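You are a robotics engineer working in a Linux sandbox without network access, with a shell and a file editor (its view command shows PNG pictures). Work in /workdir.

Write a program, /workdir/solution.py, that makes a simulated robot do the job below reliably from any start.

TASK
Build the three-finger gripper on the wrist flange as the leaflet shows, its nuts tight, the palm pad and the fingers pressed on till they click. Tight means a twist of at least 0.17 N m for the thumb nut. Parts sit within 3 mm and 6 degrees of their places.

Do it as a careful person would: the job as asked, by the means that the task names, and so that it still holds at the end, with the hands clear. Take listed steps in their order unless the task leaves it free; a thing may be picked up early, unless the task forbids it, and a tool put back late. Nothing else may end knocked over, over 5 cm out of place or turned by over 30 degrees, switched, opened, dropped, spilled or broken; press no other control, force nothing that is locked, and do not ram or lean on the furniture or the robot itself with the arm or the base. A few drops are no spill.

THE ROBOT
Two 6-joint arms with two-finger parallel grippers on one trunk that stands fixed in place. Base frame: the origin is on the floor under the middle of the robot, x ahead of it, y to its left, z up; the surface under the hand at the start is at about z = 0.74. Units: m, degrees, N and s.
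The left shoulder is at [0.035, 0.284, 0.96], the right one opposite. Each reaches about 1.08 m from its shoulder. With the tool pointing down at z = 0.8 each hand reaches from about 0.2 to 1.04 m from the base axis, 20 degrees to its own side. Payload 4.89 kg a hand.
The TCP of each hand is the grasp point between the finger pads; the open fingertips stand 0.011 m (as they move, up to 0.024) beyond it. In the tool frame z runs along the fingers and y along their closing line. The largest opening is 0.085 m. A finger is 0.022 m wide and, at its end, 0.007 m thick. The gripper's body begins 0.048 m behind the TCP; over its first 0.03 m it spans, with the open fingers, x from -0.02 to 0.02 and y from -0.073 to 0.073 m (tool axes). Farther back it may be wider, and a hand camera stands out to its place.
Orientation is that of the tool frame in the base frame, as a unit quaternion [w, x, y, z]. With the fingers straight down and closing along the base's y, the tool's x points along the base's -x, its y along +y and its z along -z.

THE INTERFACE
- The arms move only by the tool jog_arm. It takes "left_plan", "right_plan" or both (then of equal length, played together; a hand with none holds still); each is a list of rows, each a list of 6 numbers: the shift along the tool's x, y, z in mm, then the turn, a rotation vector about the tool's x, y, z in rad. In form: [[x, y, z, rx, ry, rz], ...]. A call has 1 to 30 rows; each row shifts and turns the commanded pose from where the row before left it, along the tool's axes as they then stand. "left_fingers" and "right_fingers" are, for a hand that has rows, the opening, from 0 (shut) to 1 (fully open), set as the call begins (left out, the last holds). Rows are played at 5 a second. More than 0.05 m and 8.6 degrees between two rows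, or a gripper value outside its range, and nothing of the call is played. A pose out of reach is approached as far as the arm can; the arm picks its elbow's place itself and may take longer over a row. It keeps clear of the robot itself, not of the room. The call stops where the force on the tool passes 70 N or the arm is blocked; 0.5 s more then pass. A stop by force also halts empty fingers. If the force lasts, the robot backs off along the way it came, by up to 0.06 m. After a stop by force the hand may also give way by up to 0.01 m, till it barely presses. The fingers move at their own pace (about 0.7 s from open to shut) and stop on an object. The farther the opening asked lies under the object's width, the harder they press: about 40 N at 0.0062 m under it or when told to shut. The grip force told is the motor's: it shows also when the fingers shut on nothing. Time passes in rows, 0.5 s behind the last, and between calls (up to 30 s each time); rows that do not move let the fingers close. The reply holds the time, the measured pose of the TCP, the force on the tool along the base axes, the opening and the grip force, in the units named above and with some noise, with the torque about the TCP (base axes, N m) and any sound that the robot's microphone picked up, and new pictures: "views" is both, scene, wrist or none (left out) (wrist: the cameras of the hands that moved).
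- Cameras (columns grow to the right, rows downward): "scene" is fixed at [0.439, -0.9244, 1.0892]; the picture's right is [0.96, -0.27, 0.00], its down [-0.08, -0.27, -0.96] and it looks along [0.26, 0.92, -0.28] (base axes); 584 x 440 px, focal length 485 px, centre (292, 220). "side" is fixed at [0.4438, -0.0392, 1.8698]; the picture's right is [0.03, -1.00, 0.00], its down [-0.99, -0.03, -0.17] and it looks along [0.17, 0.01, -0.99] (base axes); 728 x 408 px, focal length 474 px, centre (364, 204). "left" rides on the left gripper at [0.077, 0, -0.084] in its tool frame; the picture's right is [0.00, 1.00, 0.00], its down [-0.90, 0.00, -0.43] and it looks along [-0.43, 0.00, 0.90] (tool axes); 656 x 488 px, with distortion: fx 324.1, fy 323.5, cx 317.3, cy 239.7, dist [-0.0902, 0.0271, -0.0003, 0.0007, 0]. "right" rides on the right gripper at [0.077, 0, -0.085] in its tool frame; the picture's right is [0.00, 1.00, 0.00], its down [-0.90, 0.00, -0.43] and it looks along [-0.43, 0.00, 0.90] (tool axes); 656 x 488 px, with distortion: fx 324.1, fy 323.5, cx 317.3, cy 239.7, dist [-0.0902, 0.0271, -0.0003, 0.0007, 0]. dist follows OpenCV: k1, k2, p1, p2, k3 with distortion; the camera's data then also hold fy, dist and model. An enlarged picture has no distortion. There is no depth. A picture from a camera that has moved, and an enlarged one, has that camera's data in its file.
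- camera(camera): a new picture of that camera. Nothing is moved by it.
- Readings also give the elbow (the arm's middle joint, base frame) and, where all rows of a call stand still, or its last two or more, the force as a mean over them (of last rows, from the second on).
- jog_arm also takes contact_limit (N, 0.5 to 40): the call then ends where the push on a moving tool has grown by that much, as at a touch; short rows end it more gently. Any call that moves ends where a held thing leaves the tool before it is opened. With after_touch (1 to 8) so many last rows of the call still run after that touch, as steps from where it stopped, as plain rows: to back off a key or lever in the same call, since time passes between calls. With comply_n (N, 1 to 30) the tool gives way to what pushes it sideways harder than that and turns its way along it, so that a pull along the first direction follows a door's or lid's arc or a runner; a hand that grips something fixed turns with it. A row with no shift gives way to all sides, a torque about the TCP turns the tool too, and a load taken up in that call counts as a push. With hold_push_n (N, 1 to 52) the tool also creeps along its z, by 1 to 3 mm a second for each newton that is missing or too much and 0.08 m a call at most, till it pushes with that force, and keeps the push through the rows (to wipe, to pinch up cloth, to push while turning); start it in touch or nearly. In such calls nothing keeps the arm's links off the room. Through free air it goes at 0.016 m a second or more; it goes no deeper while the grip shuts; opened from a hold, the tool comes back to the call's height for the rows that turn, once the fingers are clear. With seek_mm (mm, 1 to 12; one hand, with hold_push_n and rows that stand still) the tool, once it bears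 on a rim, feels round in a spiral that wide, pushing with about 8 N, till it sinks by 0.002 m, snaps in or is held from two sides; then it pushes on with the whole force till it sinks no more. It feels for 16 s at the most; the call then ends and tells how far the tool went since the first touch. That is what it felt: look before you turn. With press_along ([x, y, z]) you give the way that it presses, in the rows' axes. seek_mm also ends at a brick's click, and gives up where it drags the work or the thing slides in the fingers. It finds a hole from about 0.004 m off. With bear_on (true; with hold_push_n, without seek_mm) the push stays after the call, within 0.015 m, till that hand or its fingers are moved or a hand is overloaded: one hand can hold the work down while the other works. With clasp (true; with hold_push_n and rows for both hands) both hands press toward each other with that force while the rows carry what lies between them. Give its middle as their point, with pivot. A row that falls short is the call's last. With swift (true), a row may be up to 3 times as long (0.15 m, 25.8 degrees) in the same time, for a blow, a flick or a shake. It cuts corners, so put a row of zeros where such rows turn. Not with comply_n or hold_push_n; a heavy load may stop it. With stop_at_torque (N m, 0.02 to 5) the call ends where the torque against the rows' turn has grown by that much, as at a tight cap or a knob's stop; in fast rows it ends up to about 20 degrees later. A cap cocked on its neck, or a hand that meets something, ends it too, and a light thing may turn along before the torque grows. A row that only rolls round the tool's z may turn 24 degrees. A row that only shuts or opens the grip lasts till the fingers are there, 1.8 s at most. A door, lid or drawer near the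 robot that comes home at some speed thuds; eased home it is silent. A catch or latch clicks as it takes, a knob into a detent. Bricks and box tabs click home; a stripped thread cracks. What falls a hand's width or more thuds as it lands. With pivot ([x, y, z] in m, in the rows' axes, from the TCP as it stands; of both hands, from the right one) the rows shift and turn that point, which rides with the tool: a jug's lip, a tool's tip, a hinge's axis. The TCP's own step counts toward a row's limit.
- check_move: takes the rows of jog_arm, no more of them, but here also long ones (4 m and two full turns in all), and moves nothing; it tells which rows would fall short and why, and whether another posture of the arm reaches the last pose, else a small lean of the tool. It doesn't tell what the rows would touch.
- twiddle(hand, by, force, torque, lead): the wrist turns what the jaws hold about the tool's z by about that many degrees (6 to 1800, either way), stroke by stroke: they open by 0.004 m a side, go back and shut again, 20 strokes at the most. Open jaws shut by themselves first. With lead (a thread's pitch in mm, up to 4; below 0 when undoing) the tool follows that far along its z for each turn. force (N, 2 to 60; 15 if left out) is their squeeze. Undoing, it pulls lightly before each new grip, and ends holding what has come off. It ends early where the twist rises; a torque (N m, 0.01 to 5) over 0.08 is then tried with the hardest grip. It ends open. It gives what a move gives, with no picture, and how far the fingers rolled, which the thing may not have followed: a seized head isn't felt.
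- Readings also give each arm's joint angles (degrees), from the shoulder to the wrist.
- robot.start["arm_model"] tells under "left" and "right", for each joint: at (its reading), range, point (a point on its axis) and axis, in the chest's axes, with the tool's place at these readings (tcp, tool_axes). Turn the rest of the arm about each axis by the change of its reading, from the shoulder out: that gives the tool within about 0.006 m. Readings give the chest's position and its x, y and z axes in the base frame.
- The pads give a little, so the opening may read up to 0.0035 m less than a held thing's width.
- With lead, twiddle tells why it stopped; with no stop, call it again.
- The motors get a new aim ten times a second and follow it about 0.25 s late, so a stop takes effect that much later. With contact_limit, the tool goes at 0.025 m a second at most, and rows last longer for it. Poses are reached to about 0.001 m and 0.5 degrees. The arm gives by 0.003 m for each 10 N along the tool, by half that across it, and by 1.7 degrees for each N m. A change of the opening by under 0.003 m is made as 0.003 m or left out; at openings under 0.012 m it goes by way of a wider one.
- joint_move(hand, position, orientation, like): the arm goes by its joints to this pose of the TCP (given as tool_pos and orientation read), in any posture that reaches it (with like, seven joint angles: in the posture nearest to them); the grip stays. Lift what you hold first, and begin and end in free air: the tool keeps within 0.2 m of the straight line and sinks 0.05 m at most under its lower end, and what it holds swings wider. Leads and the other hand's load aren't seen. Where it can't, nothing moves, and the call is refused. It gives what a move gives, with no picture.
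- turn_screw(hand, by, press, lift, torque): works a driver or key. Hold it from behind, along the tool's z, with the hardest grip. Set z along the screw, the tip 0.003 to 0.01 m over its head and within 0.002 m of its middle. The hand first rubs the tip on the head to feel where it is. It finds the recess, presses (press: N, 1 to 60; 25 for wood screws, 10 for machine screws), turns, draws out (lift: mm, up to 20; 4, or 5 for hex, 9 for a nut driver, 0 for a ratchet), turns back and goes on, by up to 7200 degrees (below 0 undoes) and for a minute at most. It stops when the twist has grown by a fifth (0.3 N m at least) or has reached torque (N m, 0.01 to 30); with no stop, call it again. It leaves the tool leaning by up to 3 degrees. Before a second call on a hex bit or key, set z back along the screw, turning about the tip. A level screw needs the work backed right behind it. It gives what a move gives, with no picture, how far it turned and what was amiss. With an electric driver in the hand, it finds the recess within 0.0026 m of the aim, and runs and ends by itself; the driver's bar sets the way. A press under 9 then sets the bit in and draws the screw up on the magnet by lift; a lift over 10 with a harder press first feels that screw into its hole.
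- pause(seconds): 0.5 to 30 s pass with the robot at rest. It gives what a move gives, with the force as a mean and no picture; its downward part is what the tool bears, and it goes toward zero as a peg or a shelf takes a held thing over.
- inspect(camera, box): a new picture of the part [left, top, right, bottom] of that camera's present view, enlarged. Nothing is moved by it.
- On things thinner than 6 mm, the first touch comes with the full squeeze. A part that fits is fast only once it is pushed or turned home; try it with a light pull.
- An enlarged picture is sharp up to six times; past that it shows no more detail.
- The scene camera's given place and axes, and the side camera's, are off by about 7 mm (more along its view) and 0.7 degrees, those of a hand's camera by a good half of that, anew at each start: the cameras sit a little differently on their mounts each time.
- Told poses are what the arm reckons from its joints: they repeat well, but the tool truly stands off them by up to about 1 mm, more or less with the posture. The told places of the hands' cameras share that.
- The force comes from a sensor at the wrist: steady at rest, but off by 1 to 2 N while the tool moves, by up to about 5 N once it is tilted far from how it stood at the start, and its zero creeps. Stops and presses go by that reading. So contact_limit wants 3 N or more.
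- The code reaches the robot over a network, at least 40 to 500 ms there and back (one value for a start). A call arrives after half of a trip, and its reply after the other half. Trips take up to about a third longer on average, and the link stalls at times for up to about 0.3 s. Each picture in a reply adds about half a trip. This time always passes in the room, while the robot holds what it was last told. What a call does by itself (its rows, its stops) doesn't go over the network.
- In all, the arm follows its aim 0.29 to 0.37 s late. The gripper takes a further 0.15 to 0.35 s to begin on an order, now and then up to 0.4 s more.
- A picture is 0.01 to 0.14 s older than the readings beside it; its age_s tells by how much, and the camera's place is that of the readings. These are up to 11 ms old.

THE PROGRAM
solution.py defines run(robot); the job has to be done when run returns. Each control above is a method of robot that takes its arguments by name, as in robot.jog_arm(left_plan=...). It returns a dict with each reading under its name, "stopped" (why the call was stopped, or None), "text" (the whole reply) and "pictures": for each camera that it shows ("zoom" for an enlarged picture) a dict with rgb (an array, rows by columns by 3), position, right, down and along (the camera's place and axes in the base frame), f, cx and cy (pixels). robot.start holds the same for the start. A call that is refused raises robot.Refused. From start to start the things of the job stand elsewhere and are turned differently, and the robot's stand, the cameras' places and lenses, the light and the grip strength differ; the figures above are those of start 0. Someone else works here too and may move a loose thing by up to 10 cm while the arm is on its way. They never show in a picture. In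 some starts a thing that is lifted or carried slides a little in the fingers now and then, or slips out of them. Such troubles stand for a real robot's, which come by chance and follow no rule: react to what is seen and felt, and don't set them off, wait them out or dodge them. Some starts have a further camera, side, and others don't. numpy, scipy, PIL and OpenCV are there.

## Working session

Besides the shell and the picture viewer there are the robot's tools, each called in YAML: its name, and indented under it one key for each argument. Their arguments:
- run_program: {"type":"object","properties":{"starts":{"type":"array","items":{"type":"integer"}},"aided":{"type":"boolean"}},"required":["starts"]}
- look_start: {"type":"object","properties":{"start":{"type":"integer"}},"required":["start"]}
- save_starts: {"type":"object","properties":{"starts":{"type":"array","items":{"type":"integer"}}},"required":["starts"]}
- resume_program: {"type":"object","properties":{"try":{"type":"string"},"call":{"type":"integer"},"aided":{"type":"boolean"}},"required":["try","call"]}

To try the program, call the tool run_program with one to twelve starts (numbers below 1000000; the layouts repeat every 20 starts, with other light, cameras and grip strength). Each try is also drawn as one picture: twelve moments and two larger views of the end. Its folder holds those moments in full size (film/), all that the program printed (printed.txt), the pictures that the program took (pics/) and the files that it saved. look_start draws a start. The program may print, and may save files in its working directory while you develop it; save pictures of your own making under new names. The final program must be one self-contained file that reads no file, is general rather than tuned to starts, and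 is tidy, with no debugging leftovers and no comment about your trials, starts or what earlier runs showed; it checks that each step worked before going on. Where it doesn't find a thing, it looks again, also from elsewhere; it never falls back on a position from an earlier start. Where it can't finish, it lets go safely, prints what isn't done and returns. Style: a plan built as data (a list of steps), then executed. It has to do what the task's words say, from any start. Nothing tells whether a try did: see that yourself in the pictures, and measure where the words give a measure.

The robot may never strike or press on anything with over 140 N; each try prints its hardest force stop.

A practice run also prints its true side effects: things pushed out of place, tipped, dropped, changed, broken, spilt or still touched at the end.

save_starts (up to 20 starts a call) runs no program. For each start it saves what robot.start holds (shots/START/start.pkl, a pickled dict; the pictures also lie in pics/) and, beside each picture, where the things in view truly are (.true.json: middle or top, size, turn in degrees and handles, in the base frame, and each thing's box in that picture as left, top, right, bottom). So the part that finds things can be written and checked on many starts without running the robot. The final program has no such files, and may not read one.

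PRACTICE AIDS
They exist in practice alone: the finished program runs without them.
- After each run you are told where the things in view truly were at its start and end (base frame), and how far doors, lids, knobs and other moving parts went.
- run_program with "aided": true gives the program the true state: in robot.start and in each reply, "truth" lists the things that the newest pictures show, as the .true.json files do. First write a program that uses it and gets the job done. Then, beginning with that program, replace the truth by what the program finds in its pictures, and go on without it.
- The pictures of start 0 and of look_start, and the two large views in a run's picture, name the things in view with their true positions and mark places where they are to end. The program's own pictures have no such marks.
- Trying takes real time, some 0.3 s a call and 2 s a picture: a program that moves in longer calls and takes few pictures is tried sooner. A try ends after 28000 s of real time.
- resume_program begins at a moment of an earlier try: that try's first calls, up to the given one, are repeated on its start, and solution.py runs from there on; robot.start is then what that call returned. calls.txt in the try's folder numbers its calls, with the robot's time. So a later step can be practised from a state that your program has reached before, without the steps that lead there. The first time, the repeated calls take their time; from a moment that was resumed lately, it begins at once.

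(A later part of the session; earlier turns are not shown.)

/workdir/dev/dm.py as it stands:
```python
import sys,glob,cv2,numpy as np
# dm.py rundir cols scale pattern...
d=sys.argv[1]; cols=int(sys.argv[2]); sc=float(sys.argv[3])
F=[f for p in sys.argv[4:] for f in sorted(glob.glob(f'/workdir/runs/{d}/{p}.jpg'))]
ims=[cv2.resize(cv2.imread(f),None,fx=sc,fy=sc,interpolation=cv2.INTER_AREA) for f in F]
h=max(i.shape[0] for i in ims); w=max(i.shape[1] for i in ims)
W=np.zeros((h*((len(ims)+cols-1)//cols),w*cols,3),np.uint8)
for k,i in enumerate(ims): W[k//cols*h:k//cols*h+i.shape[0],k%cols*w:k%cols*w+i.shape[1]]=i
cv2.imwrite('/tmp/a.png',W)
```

```bash
cd /workdir && cat runs/014_start20/log.txt | cut -c1-330
```

```text
[58]    sight nut 0.96 flat 0.83 moved -3.8 -0.9 -5.4 -2.5 6.2 -1.8 free-flat 3.7 -0.9 -3.7 -1.9 -10.2 -4.7
[60]    sight finger 0.87 flat 0.42 moved 0.4 -0.4 0.3 0.5 -1.0 0.9 free-flat -0.3 -1.0 0.3 1.9 -0.7 22.2
[62]    sight finger 0.84 flat 0.82 moved 0.5 0.4 -0.3 0.0 -0.3 -0.3 free-flat -0.2 1.2 0.1 1.6 0.2 -0.1
[62] servo: left builds=True tilt 0/0 w 28 at [0.761 0.278 0.762] t 151.2 141.5
[66]    sight servo 0.92 flat 0.91 moved -0.1 0.1 -0.4 0.4 0.2 0.1 free-flat 0.2 -0.1 -0.2 -0.1 -0.3 -0.0
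[69]    at grasp -0.6 -0.0 -0.5 -0.0 0.1 -0.1
[71]    gap 0.0281 [ 0.08 -0.35  0.07]
[74]    load 0.93 0.6 0.0 0.8 0.1 -0.3 0.4
[75]    stack 0.73 [ 0.47 -0.05 -0.27]
[76]    over [ 0.04 -0.42  9.61] 0.7 [ 0.8  0.  -0.4] 0.0281 left joints allow a turn about the tool's z of: [190.0, -150.0]
[77]    lowered [-0.06  0.38  1.51] 0.5 [ 0.1 -0.5 -0.4] 0.0281 left joints allow a turn about the tool's z of: [190.0, -150.0]
[78]    pushed [ 0.14 -0.02  0.01] 0.2 [-0.2   0.37  8.29] 0.0281 left joints allow a turn about the tool's z of: [190.0, -150.0]
[83]    stack 0.78 [ 0.39 -0.   -0.13]
[83]    built 0.79 -0.2 -0.1 0.6 -0.1 0.3 0.2 flat 0.76 0.2 0.0 0.0 0.0 0.0 0.1
[83] sleeve: left builds=True tilt 2/0 w 18 at [0.572 0.144 0.754] t 155.0 190.4
[85]    sight sleeve 0.00 flat 0.00 moved 0.4 1.6 0.0 0.4 -1.6 0.1 free-flat -0.2 -0.6 -0.0 -0.2 1.5 -0.0
[85]    sight sleeve 0.01 flat 0.01 moved 11.7 -6.7 9.3 59.7 -85.3 -84.3 free-flat -0.7 0.1 0.1 0.1 0.7 -0.0
[93]    sight sleeve 0.29 flat 0.17 moved -0.5 1.8 -1.0 4.2 -1.1 -0.0 free-flat 0.1 -5.6 -0.3 6.1 0.4 -0.0
[93]    sight sleeve 0.19 flat 0.18 moved 2.0 7.4 0.7 -1.8 1.5 0.2 free-flat 0.5 0.8 -0.1 3.3 -0.6 0.0
[96]    sight sleeve 0.84 flat 0.85 moved -3.0 -1.6 -1.5 -2.9 6.7 13.0 free-flat -0.1 0.1 1.1 -0.0 -0.0 0.0
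[96] sleeve: it is no longer where it was
[96] sleeve: left builds=True tilt 2/0 w 18 at [0.649 0.219 0.753] t 219.5 222.8
[98]    sight sleeve 0.89 flat 0.88 moved -1.2 0.4 0.7 1.7 1.3 3.1 free-flat -0.2 -0.0 0.6 0.3 -0.3 0.1
[101]    at grasp -0.3 0.3 -0.4 0.1 0.1 -0.3
[103]    gap 0.0175 [0.76 0.   0.66]
[106]    load 0.91 0.3 0.1 1.7 0.1 -0.8 -0.0
[107]    stack 0.72 [ 0.31 -0.33  0.04]
[108]    over [-0.99 -0.37 69.93] 0.3 [0.8 0.2 0.2] 0.0181 left joints allow a turn about the tool's z of: [230.0, -120.0]
[109]    lowered [0.11 0.23 1.23] 0.3 [-2.4 -0.5  1.9] 0.0181 left joints allow a turn about the tool's z of: [230.0, -120.0]
[110]    pushed [0.11 0.13 1.23] 0.4 [-3.05  1.13  8.73] 0.0181 left joints allow a turn about the tool's z of: [230.0, -120.0]
[115]    stack 0.72 [ 0.12 -0.18  0.09]
[115]    built 0.84 0.1 -0.1 1.6 0.0 -0.1 -0.7 flat 0.84 0.7 0.2 0.0 -0.0 0.0 0.1
[115] sleeve: left builds=True tilt 0/0 w 18 at [0.592 0.228 0.754] t 219.5 259.2
[117]    sight sleeve 0.86 flat 0.86 moved 0.1 -0.1 0.0 -0.0 -0.0 0.9 free-flat -0.1 0.1 0.5 -0.2 -0.3 0.5
[120]    at grasp 0.1 0.3 0.5 0.1 0.0 -0.1
[122]    gap 0.0181 [0.84 0.24 0.74]
[125]    load 0.78 -0.2 0.1 -0.7 -0.1 -0.4 -0.1
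[126]    stack 0.75 [ 0.18 -0.25  0.13]
[127]    over [-0.19  0.07 71.46] 0.2 [0.4 0.4 0.1] 0.0181 left joints allow a turn about the tool's z of: [120.0, -220.0]
[128]    lowered [0.41 0.27 0.86] 0.2 [0.5 0.2 0.4] 0.0181 left joints allow a turn about the tool's z of: [120.0, -220.0]
[129]    pushed [0.51 0.27 0.46] 0.2 [-1.15  1.1   9.21] 0.0181 left joints allow a turn about the tool's z of: [120.0, -220.0]
[134]    stack 0.76 [ 0.23 -0.03  0.26]
[134]    built 0.82 0.3 0.3 0.5 0.0 -0.2 0.5 flat 0.85 0.5 0.2 -0.0 0.0 -0.0 0.0
[134] sleeve: left builds=True tilt 7/0 w 18 at [0.667 0.26  0.753] t 219.5 296.8
[136]    sight sleeve 0.88 flat 0.87 moved -2.2 2.2 1.0 5.3 4.1 2.6 free-flat -0.1 0.0 0.5 0.1 -0.4 0.9
[139]    at grasp -0.6 -0.2 0.4 -0.0 0.2 -0.2
[141]    gap 0.0175 [0.9  0.48 0.64]
[144]    load 0.94 1.0 0.1 -0.9 0.1 -0.8 -0.2
[145]    stack 0.70 [ 0.33 -0.    0.02]
[146]    over [-0.2  -0.11 70.36] 0.2 [0.4 0.3 0. ] 0.0175 left joints allow a turn about the tool's z of: [120.0, -230.0]
[147]    lowered [0.2  0.09 0.86] 0.2 [0.7 0.3 0.5] 0.0175 left joints allow a turn about the tool's z of: [120.0, -230.0]
[148]    pushed [0.4  0.09 0.76] 0.2 [-1.74  1.49  9.1 ] 0.0175 left joints allow a turn about the tool's z of: [120.0, -230.0]
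[153]    stack 0.70 [-0.07  0.01  0.16]
[153]    built 0.81 -0.0 0.5 0.7 -0.1 -0.2 0.8 flat 0.83 0.2 0.7 0.0 0.0 -0.0 0.0
[153] guide: left builds=True tilt 1/0 w 32 at [0.773 0.147 0.752] t 219.5 335.4
[155]    sight guide 0.85 flat 0.85 moved -0.1 -0.0 -0.1 0.3 0.5 -0.3 free-flat -0.1 0.1 0.2 0.1 0.2 0.0
[158]    at grasp 0.1 -0.1 -0.0 -0.1 0.1 -0.1
[160]    gap 0.0321 [0.67 0.75 0.33]
[163]    load 0.71 -0.4 0.0 -0.1 0.2 -0.2 0.0
[164]    stack 0.74 [ 0.12 -0.25  0.09]
[165]    over [-0.03  0.09 42.5 ] 0.4 [ 0.8  0.3 -0.7] 0.0321 left joints allow a turn about the tool's z of: [130.0, -210.0]
[166]    lowered [-0.23  0.09  1.  ] 0.3 [1.  0.9 0.2] 0.0321 left joints allow a turn about the tool's z of: [130.0, -210.0]
[167]    pushed [0.07 0.29 0.5 ] 0.4 [-0.92  2.17  7.77] 0.0321 left joints allow a turn about the tool's z of: [130.0, -210.0]
[172]    stack 0.80 [-0.13 -0.05  0.18]
[172]    built 0.82 -0.0 0.0 0.6 0.0 0.1 -0.3 flat 0.79 0.2 -0.2 0.0 -0.0 -0.0 -0.3
[172] cam: left builds=True tilt 2/0 w 22 at [0.717 0.366 0.749] t 219.5 372.0
[174]    sight cam 0.89 flat 0.88 moved -0.0 0.8 -0.4 1.7 1.4 -0.2 free-flat 0.2 0.0 0.5 0.1 -0.2 0.1
[177]    at grasp 0.3 0.6 0.6 0.0 0.1 0.1
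[179]    gap 0.0216 [0.97 0.37 0.64]
[182]    load 0.87 0.0 0.1 -0.6 -0.3 0.4 -0.2
[183]    stack 0.71 [ 0.21  0.29 -0.  ]
[184]    over [ 0.32 -0.15 12.93] 0.2 [ 0.8  0.2 -0.4] 0.0216 left joints allow a turn about the tool's z of: [130.0, -210.0]
[185]    lowered [ 0.42 -0.15  2.33] 0.2 [0.6 0.2 1.9] 0.0216 left joints allow a turn about the tool's z of: [130.0, -210.0]
[186]    pushed [ 0.32 -0.15  2.03] 0.2 [-0.61  0.91  8.59] 0.0216 left joints allow a turn about the tool's z of: [130.0, -210.0]
[191]    stack 0.71 [0.04 0.2  0.49]
[191]    built 0.76 -0.1 -0.4 2.2 -0.2 -0.5 0.2 flat 0.73 -1.2 -0.5 0.0 -0.0 0.0 -0.3
[191] slider: right builds=False tilt 11/10 w 38 at [ 0.955 -0.22   0.756] t 219.5 407.5
[195]    sight slider 0.89 flat 0.89 moved 0.4 -0.6 0.3 -0.8 -0.2 -0.1 free-flat -0.0 -0.2 0.1 -0.1 0.0 0.0
[198]    at grasp 0.4 0.2 0.1 0.3 -0.0 -0.1
[200]    gap 0.0381 [0.27 1.12 0.33]
[203]    load 0.94 -0.6 -0.1 0.4 -0.1 1.1 -0.1
[205]    down -0.0 -0.4 0.3 -0.0 0.1 0.3 [-0.1 -0.6  1.3]
[208] slider: left builds=True tilt 35/0 w 14 at [0.7   0.165 0.756] t 446.1 415.7
[212]    sight slider 0.88 flat 0.87 moved -1.0 -0.5 -0.4 0.0 0.5 -0.7 free-flat 0.0 0.1 0.0 0.3 -0.1 -0.0
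[215]    at grasp 0.6 0.2 0.2 0.2 0.2 0.1
[217]    gap 0.014 [ 1.6  -1.46  0.38]
[220]    load 0.93 -0.4 0.2 0.5 -1.3 -0.4 0.4
[221]    stack 0.64 [-0.04  0.5   0.8 ]
[222]    over [ 0.9   1.03 15.43] 0.2 [1.6 0.6 0.2] 0.014 left joints allow a turn about the tool's z of: [170.0, -180.0]
[223]    lowered [ 0.3  -0.27  1.63] 0.4 [1.3 1.  0.1] 0.014 left joints allow a turn about the tool's z of: [170.0, -180.0]
[224]    pushed [ 0.2  -0.47  0.03] 0.5 [0.88 0.59 9.  ] 0.014 left joints allow a turn about the tool's z of: [170.0, -180.0]
[229]    stack 0.68 [0.25 0.63 0.75]
[229]    built 0.78 0.2 0.0 1.1 0.2 0.0 0.5 flat 0.75 0.3 0.4 0.0 0.0 0.0 0.4
[229] slider: right builds=False tilt 37/24 w 16 at [ 0.965 -0.329  0.756] t 453.1 487.6
[233]    sight slider 0.86 flat 0.86 moved 0.4 0.5 0.6 -0.8 0.0 0.2 free-flat -0.4 0.1 -0.5 0.2 0.2 0.1
[236]    at grasp 0.1 -0.0 0.2 -0.1 -0.0 0.1
[238]    gap 0.0159 [1.96 0.97 2.12]
[242]    load 0.93 -0.9 -0.1 0.7 -0.6 -0.2 -0.0
[244]    down 0.1 0.2 0.2 0.2 -0.1 -0.1 [ 1.3 -0.7  0.9]
[247] slider: left builds=True tilt 9/0 w 16 at [0.7   0.165 0.757] t 527.0 493.4
[251]    sight slider 0.91 flat 0.87 moved 1.4 -0.9 0.2 0.1 0.0 -0.5 free-flat -0.3 -0.0 0.1 -0.1 0.9 -0.0
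[254]    at grasp -0.2 -0.5 -0.2 0.1 0.1 -0.0
[256]    gap 0.0159 [ 1.5   2.15 -0.23]
[259]    load 0.90 -0.2 0.1 0.1 0.2 -0.7 -0.1
[260]    stack 0.76 [-0.18  0.05  0.61]
[261]    over [-0.48 -0.02 15.14] 0.4 [ 1.1  0.9 -0.7] 0.0159 left joints allow a turn about the tool's z of: [130.0, -210.0]
[262]    lowered [-0.28  0.38  0.94] 0.3 [ 1.4  1.1 -0.1] 0.0159 left joints allow a turn about the tool's z of: [130.0, -210.0]
[263]    pushed [0.32 0.08 0.34] 0.5 [-0.54  2.23  8.88] 0.0159 left joints allow a turn about the tool's z of: [130.0, -210.0]
[268]    stack 0.73 [-0.07  0.    0.56]
[268]    built 0.79 0.2 -0.1 1.9 0.2 -0.9 -0.2 flat 0.74 -0.9 -0.2 0.0 0.0 -0.0 -0.1
[268] slider: right builds=True tilt 34/0 w 14 at [ 0.566 -0.401  0.755] t 534.0 569.5
[272]    sight slider 0.89 flat 0.87 moved 0.6 -1.6 1.0 -0.9 0.1 0.6 free-flat -0.0 -0.2 0.6 0.3 0.1 0.1
[275]    at grasp 0.5 -0.5 -0.0 0.1 0.2 -0.4
[277]    gap 0.014 [0.71 1.7  1.69]
[280]    load 0.89 -0.4 -0.1 0.4 0.2 -0.4 -0.2
[281]    stack 0.51 [ 0.33 -0.13  1.07]
[282]    over [ 1.   -0.43 15.28] 0.2 [ 0.6  0.1 -0.8] 0.014 right joints allow a turn about the tool's z of: [240.0, -100.0]
[283]    lowered [0.1  0.17 1.28] 0.3 [ 0.  -0.3 -0.4] 0.014 right joints allow a turn about the tool's z of: [240.0, -100.0]
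[284]    pushed [ 0.4   0.17 -0.22] 0.3 [0.   0.18 8.66] 0.014 right joints allow a turn about the tool's z of: [240.0, -100.0]
[289]    stack 0.52 [ 0.66 -0.4   0.87]
[289]    built 0.82 0.1 0.0 1.6 0.2 -0.2 -0.3 flat 0.78 0.1 0.6 0.0 0.0 -0.0 -0.2
[289] cover: right builds=True tilt 1/0 w 20 at [ 0.819 -0.183  0.751] t 612.6 576.2
[291]    sight cover 0.93 flat 0.92 moved -0.5 -0.7 -0.7 0.5 -0.7 0.2 free-flat 0.0 0.0 0.1 -0.1 0.1 -0.0
[294]    at grasp -0.5 0.4 0.2 0.1 -0.0 0.2
[296]    gap 0.02 [0.38 0.17 0.45]
[299]    load 0.90 0.3 -0.1 -0.2 -0.0 -0.1 -0.2
[300]    stack 0.78 [ 0.75 -0.33  0.12]
[301]    over [-0.37 -0.75 23.43] 0.3 [ 0.2 -0.1 -1.4] 0.02 right joints allow a turn about the tool's z of: [180.0, -160.0]
[302]    lowered [ 0.13 -0.05  1.23] 0.2 [ 0.6 -0.1 -0.4] 0.02 right joints allow a turn about the tool's z of: [180.0, -160.0]
[303]    pushed [ 0.13 -0.05  1.23] 0.2 [-1.24 -1.17  7.32] 0.02 right joints allow a turn about the tool's z of: [180.0, -160.0]
[308]    stack 0.60 [ 0.64 -0.27  0.59]
[308]    built 0.93 -0.2 -0.1 0.8 -0.2 0.2 0.0 flat 0.83 -0.2 -0.2 0.0 -0.0 0.0 0.1
[308] nut: right builds=True tilt 1/0 w 23 at [ 0.846 -0.045  0.748] t 648.8 576.2
[310]    sight nut 0.86 flat 0.85 moved 0.4 -0.1 1.0 0.6 0.8 4.3 free-flat -0.4 0.1 0.5 -0.3 0.8 -0.1
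[313]    at grasp 0.4 0.0 0.3 -0.1 0.4 -0.1
[315]    gap 0.0235 [0.19 0.79 0.21]
[318]    load 0.93 -1.0 -0.2 0.2 0.2 0.6 -0.2
[319]    stack 0.66 [ 0.51 -0.53  1.3 ]
[320]    over [-0.24  0.39 13.57] 0.2 [ 0.1 -0.4 -0.3] 0.0235 right joints allow a turn about the tool's z of: [120.0, -220.0]
[321]    lowered [ 0.26 -0.11  7.97] 0.2 [-0.3 -0.2  1.3] 0.024 right joints allow a turn about the tool's z of: [120.0, -220.0] | stopped in row 4 (right hand): the force on the tool changed by as much as was asked; the commanded pose now lies on the row's line, as far along as the tool got
[322]    pushed [ 0.26 -0.11  7.97] 0.4 [-2.1  -1.01  8.84] 0.024 right joints allow a turn about the tool's z of: [120.0, -220.0]
[323]    twiddled [ 0.66 -1.01  5.47] 99.7 [ 0.32  0.63 -0.08] 0.0356 fingers rolled: 1000.0 | strokes: 7
[324]    twiddled [ 1.36 -0.51  2.37] 99.6 [ 0.36  0.61 -0.08] 0.0356 fingers rolled: 900.0 | strokes: 6
[325]    twiddled [ 1.46 -0.51  1.17] 76.5 [ 0.08 -0.26 -0.58] 0.0359 fingers rolled: 320.0 | strokes: 4 | stopped: the twist at the wrist rose to the torque asked for
[329]    stack 0.62 [ 0.45 -0.81  1.08]
[329]    built 0.83 0.2 -0.1 0.4 0.1 1.4 0.7 flat 0.85 0.7 -0.3 0.0 -0.0 -0.0 -0.5
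[329] nut: right builds=True tilt 1/0 w 23 at [ 0.553 -0.162  0.749] t 850.6 576.2
[331]    sight nut 0.89 flat 0.86 moved 0.7 0.6 0.2 0.3 -1.0 -2.9 free-flat -0.2 -0.1 -0.6 -0.5 1.8 0.6
[334]    at grasp 0.8 0.3 -0.3 0.1 0.1 -0.2
[336]    gap 0.0235 [0.64 0.7  0.29]
[339]    load 0.91 -1.0 -0.2 0.4 0.2 0.6 -0.4
[340]    stack 0.59 [ 1.01 -0.05  0.86]
[341]    over [ 0.76 -0.9  14.16] 0.5 [ 0.5  0.4 -0.2] 0.0235 right joints allow a turn about the tool's z of: [160.0, -180.0]
[342]    lowered [ 0.06 -0.7   8.66] 0.4 [ 1.2 -0.1  1.1] 0.0235 right joints allow a turn about the tool's z of: [160.0, -180.0] | stopped in row 4 (right hand): the force on the tool changed by as much as was asked; the commanded pose now lies on the row's line, as far along as the tool got
[343]    pushed [ 0.06 -0.8   8.66] 0.4 [-0.77 -1.15  8.57] 0.0235 right joints allow a turn about the tool's z of: [160.0, -180.0]
[344]    twiddled [ 0.86 -0.3   4.66] 139.8 [-0.36 -0.27 -1.03] 0.0356 fingers rolled: 1040.0 | strokes: 7
[345]    twiddled [ 0.36 -0.9   0.96] 139.9 [-0.14 -0.25 -0.41] 0.0356 fingers rolled: 900.0 | strokes: 6
[346]    twiddled [ 1.06 -0.7   0.06] 70.7 [ 0.23  0.03 -0.78] 0.0359 fingers rolled: 258.0 | strokes: 4 | stopped: the twist at the wrist rose to the torque asked for
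[350]    stack 0.61 [ 0.84 -0.67  1.08]
[350]    built 0.88 -0.1 -0.1 1.6 0.0 -0.3 -1.1 flat 0.84 0.2 -0.6 0.0 -0.0 -0.0 -1.0
[350] nut: right builds=True tilt 10/0 w 23 at [ 0.753 -0.382  0.745] t 1053.2 576.2
[352]    sight nut 0.87 flat 0.86 moved -2.7 0.7 4.2 1.8 10.3 3.8 free-flat 0.3 0.1 -0.6 1.1 0.6 -3.5
[354]    sight nut 0.88 flat 0.87 moved -0.0 0.1 0.0 -0.0 -0.0 4.2 free-flat -0.7 0.2 0.6 0.6 1.6 -0.8
[357]    at grasp 0.4 -0.1 -0.5 0.0 -0.0 -0.2
[359]    gap 0.0235 [ 0.79 -0.03  0.18]
[362]    load 0.93 -0.7 -0.1 2.5 0.0 0.9 -0.0
[363]    stack 0.63 [ 1.01 -0.6   1.09]
[364]    over [ 1.8   0.24 13.61] 0.3 [ 0.6 -0.5 -0.3] 0.0235 right joints allow a turn about the tool's z of: [130.0, -210.0]
[365]    lowered [-0.1  -0.06  8.31] 0.3 [-0.1 -0.4  0.5] 0.0235 right joints allow a turn about the tool's z of: [130.0, -210.0] | stopped in row 4 (right hand): the force on the tool changed by as much as was asked; the commanded pose now lies on the row's line, as far along as the tool got
[366]    pushed [-0.1  -0.06  8.31] 0.2 [-1.89 -1.64  8.79] 0.0235 right joints allow a turn about the tool's z of: [130.0, -210.0]
[367]    twiddled [ 0.3  -0.66  5.41] 109.6 [ 0.51 -0.14 -0.84] 0.0356 fingers rolled: 1010.0 | strokes: 7
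[368]    twiddled [ 0.7  -0.26  1.41] 108.9 [ 0.06  0.36 -0.34] 0.0356 fingers rolled: 900.0 | strokes: 6
[369]    twiddled [ 0.9  -0.36  0.41] 10.0 [ 0.4  -0.87 -0.09] 0.0356 fingers rolled: 421.0 | strokes: 6
[370]    twiddled [ 0.8  -0.16 -0.69] 109.8 [ 0.23 -0.15 -0.09] 0.0356 fingers rolled: 480.0 | strokes: 8
[374]    stack 0.55 [ 0.45 -1.02  0.39]
[374]    built 0.83 -0.0 0.1 0.9 -0.2 0.7 -0.6 flat 0.80 -0.0 -0.2 0.0 -0.0 -0.0 -1.2
[374] pad: right builds=True tilt 4/0 w 31 at [ 0.841 -0.314  0.749] t 1339.8 576.2
[376]    sight pad 0.70 flat 0.76 moved -0.9 -0.5 -1.9 0.6 4.4 -8.0 free-flat 0.7 -0.2 0.5 -2.1 -9.1 2.5
[379]    at grasp -0.5 -0.3 0.5 -0.1 -0.2 -0.2
[381]    gap 0.0308 [ 0.37 -0.17  0.44]
[384]    load 0.75 0.8 -0.1 -0.2 0.2 -8.7 -0.0
[385]    stack 0.60 [ 0.84 -0.28  0.91]
[386] tions))
                      ~~~~~~~~~~~~~~~~~~^^^^^^^^^^^^^^^^^^^^^^^^^^^^^^^^^^^^^^^^^^
  File "solution.py", line 1518, in g
    return f(**kw)
           ~~~~~~~~~~~~^^
Refused: row 1 steps farther than a row can; nothing moved

[386] real 1232 s cpu 95
```

```bash
cd /workdir && ls runs/014_start20 | grep -v '^d[0-9]' | head -50; ls runs/014_start20 | grep pad; tail -25 runs/014_start20/calls.txt | cut -c1-250; python3 dev/dm.py 014_start20 2 1 'd*pad'
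```

```text
calls.txt
ck115.pkl
ck134.pkl
ck153.pkl
ck172.pkl
ck191.pkl
ck229.pkl
ck268.pkl
ck289.pkl
ck308.pkl
ck329.pkl
ck350.pkl
ck374.pkl
ck62.pkl
ck83.pkl
film
film.png
log.txt
pics
printed.txt
solution.py
d079_sight_pad.jpg
d079_sight_pad.pkl
d080_load_pad.jpg
d080_load_pad.pkl
361 1076.5 s jog_arm
362 1076.8 s inspect
363 1077.4 s inspect
364 1079.8 s jog_arm
365 1081.7 s jog_arm
366 1084.4 s jog_arm
367 1148.3 s twiddle
368 1210.8 s twiddle
369 1273.6 s twiddle
370 1335.1 s twiddle
371 1336.5 s jog_arm
372 1337.7 s jog_arm
373 1339.8 s jog_arm
374 1340.2 s inspect
375 1346.6 s jog_arm
376 1346.9 s inspect
377 1348.6 s jog_arm
378 1351.2 s jog_arm
379 1352.7 s jog_arm
380 1354.5 s jog_arm
381 1355.7 s jog_arm
382 1357.8 s jog_arm
383 1362.9 s jog_arm
384 1363.2 s inspect
385 1363.8 s inspect
```

View /tmp/a.png

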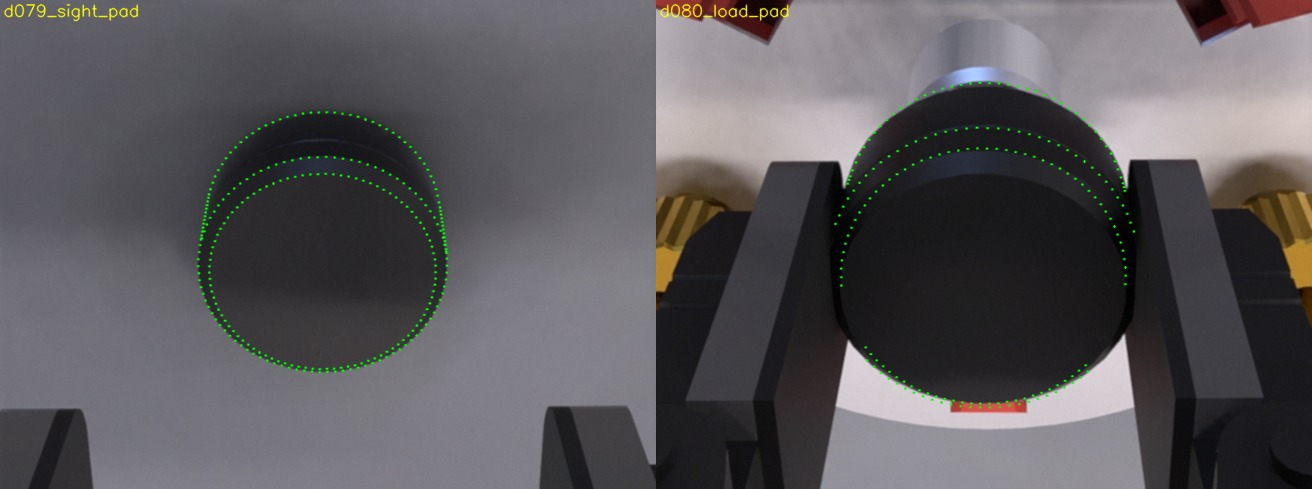

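```bash
cd /workdir && grep -v "sight\|stack\|at grasp" runs/014_start39/log.txt | sed 's/[a-z]* joints allow a turn.*\]//' | cut -c1-230
```

```text
[64] servo: left builds=True tilt 1/0 w 28 at [0.729 0.196 0.762] t 120.8 130.5
[71]    gap 0.0281 [0.02 0.18 0.25]
[74]    load 0.91 -0.7 0.0 1.2 -0.2 -0.2 -0.1
[76]    over [-0.11  0.11 11.41] 0.4 [ 0.5  0.1 -0.9] 0.0281 
[77]    lowered [-0.41  0.41  0.51] 0.4 [ 0.9  0.1 -0.5] 0.0281 
[78]    pushed [-0.41  0.31  0.01] 0.5 [-1.51  0.97  8.91] 0.0281 
[83]    built 0.78 -0.0 -0.0 -0.3 -0.4 -0.1 0.0 flat 0.77 -0.2 0.3 0.0 0.0 0.0 -0.0
[83] sleeve: left builds=True tilt 0/0 w 18 at [0.536 0.097 0.754] t 120.8 160.4
[90]    gap 0.018 [0.86 0.42 0.91]
[93]    load 0.74 1.8 0.1 -1.2 -0.1 2.9 0.1
[95]    over [ 1.09 -0.45 70.66] 0.3 [0.2 0.3 1.8] 0.018 
[96]    lowered [ 0.09 -0.15 70.76] 0.5 [ 0.6 -0.4  0.4] 0.018  | stopped in row 3 (left hand): the force on the tool changed by as much as was asked; the commanded pose now lies on the row's line, as far along as the tool got
[97]    pushed [ 0.29 -0.25 70.56] 0.5 [-1.14  0.9   9.47] 0.018 
[102]    built 0.07 0.0 -0.0 -0.3 0.1 0.0 0.1 flat 0.08 0.1 -0.1 0.0 -0.0 0.0 0.1
[102] sleeve: left builds=True tilt 0/0 w 18 at [0.538 0.233 0.754] t 120.8 189.5
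[109]    gap 0.018 [ 0.96 -0.25  0.46]
[112]    load 0.78 -0.3 0.1 -0.3 -0.2 -0.5 0.1
[114]    over [ 0.49 -0.2  70.01] 0.3 [ 0.3 -0.3 -0.3] 0.018 
[115]    lowered [-0.81  0.6   1.01] 0.2 [1.1 0.  0.6] 0.018 
[116]    pushed [-0.41  0.6   0.71] 0.2 [0.31 1.41 9.31] 0.018 
[121]    built 0.82 0.0 -0.1 -0.6 0.4 0.1 0.6 flat 0.82 -0.2 -0.3 -0.0 0.0 0.0 -0.0
[121] sleeve: left builds=True tilt 5/0 w 18 at [0.463 0.417 0.752] t 120.8 219.4
[129]    gap 0.018 [ 0.58 -0.05  0.65]
[132]    load 0.93 -0.3 0.1 -0.7 -0.3 -0.5 -0.1
[134]    over [-0.05  0.43 71.71] 0.3 [0.9 0.3 0.3] 0.018 
[135]    lowered [-0.85 -0.67  0.91] 0.3 [0.9 0.2 0.2] 0.018 
[136]    pushed [-0.65 -0.87  0.51] 0.3 [-0.99  0.63  9.22] 0.018 
[141]    built 0.84 0.1 0.0 -1.2 -0.1 -0.3 0.1 flat 0.83 -0.6 -0.2 -0.0 -0.0 -0.0 0.3
[141] guide: left builds=True tilt 0/0 w 32 at [0.621 0.389 0.753] t 120.8 252.6
[147] guide: it is no longer where it was
[147] guide: left builds=True tilt 0/0 w 32 at [0.584 0.456 0.753] t 120.8 262.3
[155]    gap 0.032 [0.99 0.01 0.22]
[159]    load 0.79 -0.9 -0.2 -0.8 0.1 0.1 0.1
[161]    over [ 0.53 -0.63 42.79] 0.2 [ 0.9 -0.3 -0.8] 0.032 
[162]    lowered [-0.57 -0.03  1.09] 0.4 [ 1.   0.  -1.5] 0.032 
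[163]    pushed [-0.47  0.37 -0.61] 1.4 [-0.72  0.47  7.86] 0.032 
[168]    built 0.81 0.3 0.0 0.5 0.0 -0.4 0.1 flat 0.79 0.3 -0.2 0.0 -0.0 -0.0 0.1
[168] cam: left builds=True tilt 0/0 w 22 at [0.442 0.322 0.748] t 120.8 295.0
[175]    gap 0.0216 [0.8  0.13 0.79]
[178]    load 0.87 -0.3 0.0 -0.1 0.1 0.4 0.0
[180]    over [-0.21  0.86 12.57] 0.4 [ 0.7 -0.8  0.2] 0.0216 
[181]    lowered [ 0.29 -0.24  1.47] 0.5 [ 0.8 -0.7  0.4] 0.0216 
[182]    pushed [ 0.29 -0.34  1.07] 0.3 [-1.2   1.13  8.89] 0.0216 
[187]    built 0.77 0.2 -0.2 1.8 0.0 -0.2 -0.0 flat 0.71 1.0 -0.3 0.0 -0.0 -0.0 -0.7
[187] slider: left builds=True tilt 35/0 w 16 at [0.518 0.013 0.756] t 120.8 323.4
[194]    gap 0.0108 [0.86 1.41 3.72]
[197] slider: the jaws did not close on it
[197] slider: left builds=True tilt 35/0 w 16 at [0.518 0.013 0.756] t 120.8 339.2
[204]    gap 0.016 [ 1.23  0.49 -0.16]
[207]    load 0.87 -0.5 -0.0 -0.2 1.5 0.3 -0.1
[209]    over [-0.61 -0.59 16.24] 0.4 [1.4 0.  0.6] 0.016 
[210]    lowered [0.29 0.01 1.04] 0.3 [ 0.6 -0.5  0.3] 0.016 
[211]    pushed [0.49 0.11 0.04] 0.3 [-0.2   0.31  9.22] 0.016 
[216]    built 0.73 0.1 -0.1 1.8 0.3 -0.3 -0.1 flat 0.70 0.8 -0.3 0.0 0.0 -0.0 -0.4
[216] slider: right builds=True tilt 20/15 w 14 at [0.787 0.045 0.756] t 120.8 364.8
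[225]    gap 0.014 [0.4  0.64 1.09]
[228]    load 0.91 0.1 0.0 -0.1 -0.7 0.7 0.1
[230]    over [-0.45 -0.89 15.67] 0.6 [-0.4  0.7  0.2] 0.014 
[231]    lowered [ 0.25 -0.39  0.47] 0.2 [0.5 0.4 0.4] 0.014 
[232]    pushed [ 0.05 -0.19 -1.33] 0.4 [-0.59  0.06  8.34] 0.014 
[237]    built 0.82 0.2 0.2 0.4 0.8 0.3 -0.3 flat 0.80 0.4 0.2 0.0 0.0 0.0 -0.8
[237] slider: right builds=True tilt 34/0 w 14 at [ 0.505 -0.288  0.757] t 398.2 368.8
[244]    gap 0.0088 [-0.38  1.91  5.53]
[247] slider: the jaws did not close on it
[247] slider: right builds=True tilt 35/0 w 14 at [ 0.506 -0.287  0.756] t 414.6 368.8
[254]    gap 0.014 [-1.36  1.28  1.51]
[258]    load 0.92 -0.5 -0.0 0.3 0.1 -1.0 -0.1
[260]    over [-0.38 -0.13 15.6 ] 0.3 [0.  0.4 0.2] 0.014 
[261]    lowered [0.02 0.27 0.8 ] 0.2 [0.5 0.2 0.3] 0.014 
[262]    pushed [ 0.02  0.87 -1.1 ] 0.6 [-1.28  0.14  9.03] 0.014 
[267]    built 0.62 0.8 -0.1 0.6 -0.4 -1.6 0.2 flat 0.78 1.0 -0.2 0.0 -0.0 -0.0 -0.2
[267] cover: right builds=True tilt 2/0 w 20 at [ 0.701 -0.053  0.75 ] t 444.7 368.8
[274]    gap 0.02 [0.41 0.38 0.96]
[277]    load 0.86 0.0 -0.0 0.1 0.2 0.2 -0.2
[279]    over [ 0.03 -0.19 22.9 ] 0.5 [ 0.   0.1 -1.3] 0.02 
[280]    lowered [ 0.63 -0.09  1.2 ] 0.3 [ 0.   0.5 -0.6] 0.02 
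[281]    pushed [0.43 0.01 1.  ] 0.5 [-1.62 -0.39  7.3 ] 0.02 
[286]    built 0.88 0.6 -0.0 0.6 0.0 -0.6 -0.1 flat 0.85 0.8 -0.0 0.0 0.0 -0.0 -0.1
[286] nut: left builds=True tilt 2/0 w 23 at [0.774 0.103 0.747] t 473.4 368.8
[294]    gap 0.0239 [0.45 0.17 0.7 ]
[297]    load 0.92 -0.2 0.0 1.0 0.2 0.0 0.2
[299]    over [ 0.35  0.65 13.79] 0.5 [ 0.7 -0.2 -0.2] 0.0239 
[300]    lowered [-0.05 -0.45  8.09] 0.3 [ 0.4 -0.4  0.9] 0.0239  | stopped in row 4 (left hand): the force on the tool changed by as much as was asked; the commanded pose now lies on the row's line, as far along as the tool got
[301]    pushed [-0.05 -0.45  8.09] 0.4 [-1.4   0.91  9.18] 0.0239 
[302]    twiddled [-0.55  0.15  6.09] 130.1 [ 0.62 -0.34 -0.83] 0.0356 fingers rolled: 1030.0 | strokes: 7
[303]    twiddled [ 0.25 -0.25  4.29] 130.2 [ 0.65 -0.57  0.18] 0.0356 fingers rolled: 900.0 | strokes: 6
[304]    twiddled [ 0.05 -0.15  3.89] 27.7 [ 1.1  -0.94  0.5 ] 0.0356 fingers rolled: 231.0 | strokes: 4 | stopped: the twist at the wrist rose to the torque asked for
[308]    built 0.86 0.0 -0.1 0.5 0.2 -0.5 0.1 flat 0.86 0.1 -0.3 0.0 -0.0 -0.0 0.1
[308] nut: right builds=True tilt 4/0 w 23 at [ 0.644 -0.153  0.749] t 481.9 665.8
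[316]    gap 0.0239 [-0.09  0.64  0.42]
[319]    load 0.91 -1.4 -0.0 0.9 -0.2 -1.0 0.0
[321]    over [-0.76 -0.33 12.48] 0.5 [ 0.1  0.5 -0.2] 0.0236 
[322]    lowered [-0.06 -0.23  8.08] 0.4 [0.4 0.7 1.1] 0.0236  | stopped in row 4 (right hand): the force on the tool changed by as much as was asked; the commanded pose now lies on the row's line, as far along as the tool got
[323]    pushed [-0.06 -0.23  8.08] 0.6 [-1.08 -1.84  8.85] 0.0236 
[324]    twiddled [ 1.24 -0.93  5.18] 90.1 [0.26 0.61 0.3 ] 0.0356 fingers rolled: 990.0 | strokes: 7
[325]    twiddled [ 0.84 -0.73  2.28] 90.2 [0.38 0.78 0.48] 0.0356 fingers rolled: 900.0 | strokes: 6
[326]    twiddled [ 0.04 -0.73  1.58] 27.5 [0.7  0.65 0.28] 0.0356 fingers rolled: 282.0 | strokes: 4 | stopped: the twist at the wrist rose to the torque asked for
[330]    built 0.86 0.0 0.1 0.4 0.2 -0.5 -0.8 flat 0.85 0.1 0.0 0.0 0.0 0.0 -0.8
[330] nut: right builds=True tilt 1/0 w 23 at [ 0.765 -0.199  0.749] t 854.5 670.6
[337]    gap 0.0239 [-0.2   1.33  0.42]
[339] nut: the right arm was stopped: stopped in row 8 (right hand): the held thing left the tool; the commanded pose is now the measured one
[339] t recent call last):
  File "solution.py", line 1545, in run
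    _run(R())
    ~~~~^^^^^
  File "solution.py", line 1478, in run
    builder.do(step)
    ~~~~~~~~~~^^^^^^
  File "solution.py", line 1531, in saving
    do(s, step)
    ~~^^^^^^^^^
  File "solution.py", line 1324, in do
    if arm_loaded(bench): raise GiveUp("dev")
                          ^^^^^^^^^^^^^^^^^^^
<run_path>.GiveUp: dev

[339] real 753 s cpu 91
```

```bash
cd /workdir && sed -n '/^\[83\] sleeve/,/^\[102\] sleeve/p;/^\[187\] slider/,/^\[207\]/p;/^\[237\] slider/,/^\[258\]/p' runs/014_start39/log.txt | sed 's/[a-z]* joints allow a turn.*\]//' | cut -c1-200; ls runs/014_start39/d*.jpg | xargs -n1 basename | tr '\n' ' '
```

```text
[83] sleeve: left builds=True tilt 0/0 w 18 at [0.536 0.097 0.754] t 120.8 160.4
[85]    sight sleeve 0.92 flat 0.91 moved -0.2 0.5 0.0 0.0 -0.0 2.2 free-flat -0.1 0.0 0.4 0.0 -0.3 -0.4
[88]    at grasp 0.5 0.3 -0.4 0.2 -0.1 0.1
[90]    gap 0.018 [0.86 0.42 0.91]
[93]    load 0.74 1.8 0.1 -1.2 -0.1 2.9 0.1
[94]    stack 0.76 [ 0.69  0.94 -0.62]
[95]    over [ 1.09 -0.45 70.66] 0.3 [0.2 0.3 1.8] 0.018 
[96]    lowered [ 0.09 -0.15 70.76] 0.5 [ 0.6 -0.4  0.4] 0.018  | stopped in row 3 (left hand): the force on the tool changed by as much as was asked; the commanded pose now lies on the row's line, as
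[97]    pushed [ 0.29 -0.25 70.56] 0.5 [-1.14  0.9   9.47] 0.018 
[102]    stack 0.68 [0.6  1.04 0.19]
[102]    built 0.07 0.0 -0.0 -0.3 0.1 0.0 0.1 flat 0.08 0.1 -0.1 0.0 -0.0 0.0 0.1
[102] sleeve: left builds=True tilt 0/0 w 18 at [0.538 0.233 0.754] t 120.8 189.5
[187] slider: left builds=True tilt 35/0 w 16 at [0.518 0.013 0.756] t 120.8 323.4
[189]    sight slider 0.84 flat 0.84 moved -0.0 0.1 0.1 -0.0 -0.1 0.2 free-flat 0.1 0.0 -0.1 0.1 -0.3 -0.1
[192]    at grasp -0.1 -0.2 -0.3 0.2 -0.0 -0.0
[194]    gap 0.0108 [0.86 1.41 3.72]
[197] slider: the jaws did not close on it
[197] slider: left builds=True tilt 35/0 w 16 at [0.518 0.013 0.756] t 120.8 339.2
[199]    sight slider 0.84 flat 0.84 moved 0.2 -1.7 -1.1 -0.0 -0.1 0.1 free-flat 0.0 0.0 0.1 0.0 -0.2 -0.1
[202]    at grasp 0.1 -0.3 -0.1 -0.2 -0.1 -0.3
[204]    gap 0.016 [ 1.23  0.49 -0.16]
[207]    load 0.87 -0.5 -0.0 -0.2 1.5 0.3 -0.1
[237] slider: right builds=True tilt 34/0 w 14 at [ 0.505 -0.288  0.757] t 398.2 368.8
[239]    sight slider 0.92 flat 0.91 moved 0.3 0.9 0.2 -0.6 -0.3 -0.5 free-flat -0.0 -0.0 0.1 -0.3 0.1 -0.0
[242]    at grasp 0.1 -0.0 -0.6 0.2 -0.1 0.2
[244]    gap 0.0088 [-0.38  1.91  5.53]
[247] slider: the jaws did not close on it
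[247] slider: right builds=True tilt 35/0 w 14 at [ 0.506 -0.287  0.756] t 414.6 368.8
[249]    sight slider 0.91 flat 0.91 moved -0.1 -1.4 -0.9 -0.0 0.2 -0.3 free-flat 0.0 0.0 0.3 -0.4 -0.0 -0.0
[252]    at grasp 0.2 -0.6 0.1 0.0 -0.1 -0.1
[254]    gap 0.014 [-1.36  1.28  1.51]
[258]    load 0.92 -0.5 -0.0 0.3 0.1 -1.0 -0.1
d001_sight_sleeve.jpg d002_sight_slider.jpg d003_sight_slider.jpg d004_sight_sleeve.jpg d005_sight_servo.jpg d006_load_servo.jpg d007_stack_flange.jpg d008_stack_flange.jpg d009_built_servo.jpg d010_sight_sleeve.jpg d011_load_sleeve.jpg d012_stack_servo.jpg d013_stack_servo.jpg d014_built_sleeve.jpg d015_sight_sleeve.jpg d016_load_sleeve.jpg d017_stack_sleeve.jpg d018_stack_sleeve.jpg d019_built_sleeve.jpg d020_sight_sleeve.jpg d021_load_sleeve.jpg d022_stack_sleeve.jpg d023_stack_sleeve.jpg d024_built_sleeve.jpg d025_sight_guide.jpg d026_sight_guide.jpg d027_sight_guide.jpg d028_load_guide.jpg d029_stack_sleeve.jpg d030_stack_sleeve.jpg d031_built_guide.jpg d032_sight_cam.jpg d033_load_cam.jpg d034_stack_guide.jpg d035_stack_guide.jpg d036_built_cam.jpg d037_sight_slider.jpg d038_sight_slider.jpg d039_load_slider.jpg d040_stack_cam.jpg d041_stack_cam.jpg d042_built_slider.jpg d043_sight_slider.jpg d044_load_slider.jpg d045_stack_slider.jpg d046_stack_slider.jpg d047_built_slider.jpg d048_sight_slider.jpg d049_sight_slider.jpg d050_load_slider.jpg d051_stack_slider.jpg d052_stack_slider.jpg d053_built_slider.jpg d054_sight_cover.jpg d055_load_cover.jpg d056_stack_slider.jpg d057_stack_slider.jpg d058_built_cover.jpg d059_sight_nut.jpg d060_load_nut.jpg d061_stack_cover.jpg d062_stack_cover.jpg d063_built_nut.jpg d064_sight_nut.jpg d065_load_nut.jpg d066_stack_nut.jpg d067_stack_nut.jpg d068_built_nut.jpg d069_sight_nut.jpg 
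```

```bash
cd /workdir && python3 dev/dm.py 014_start39 3 0.8 'd011*' 'd016*' 'd021*' 'd037*' 'd038*' 'd048*'
```

```text
(no output)
```

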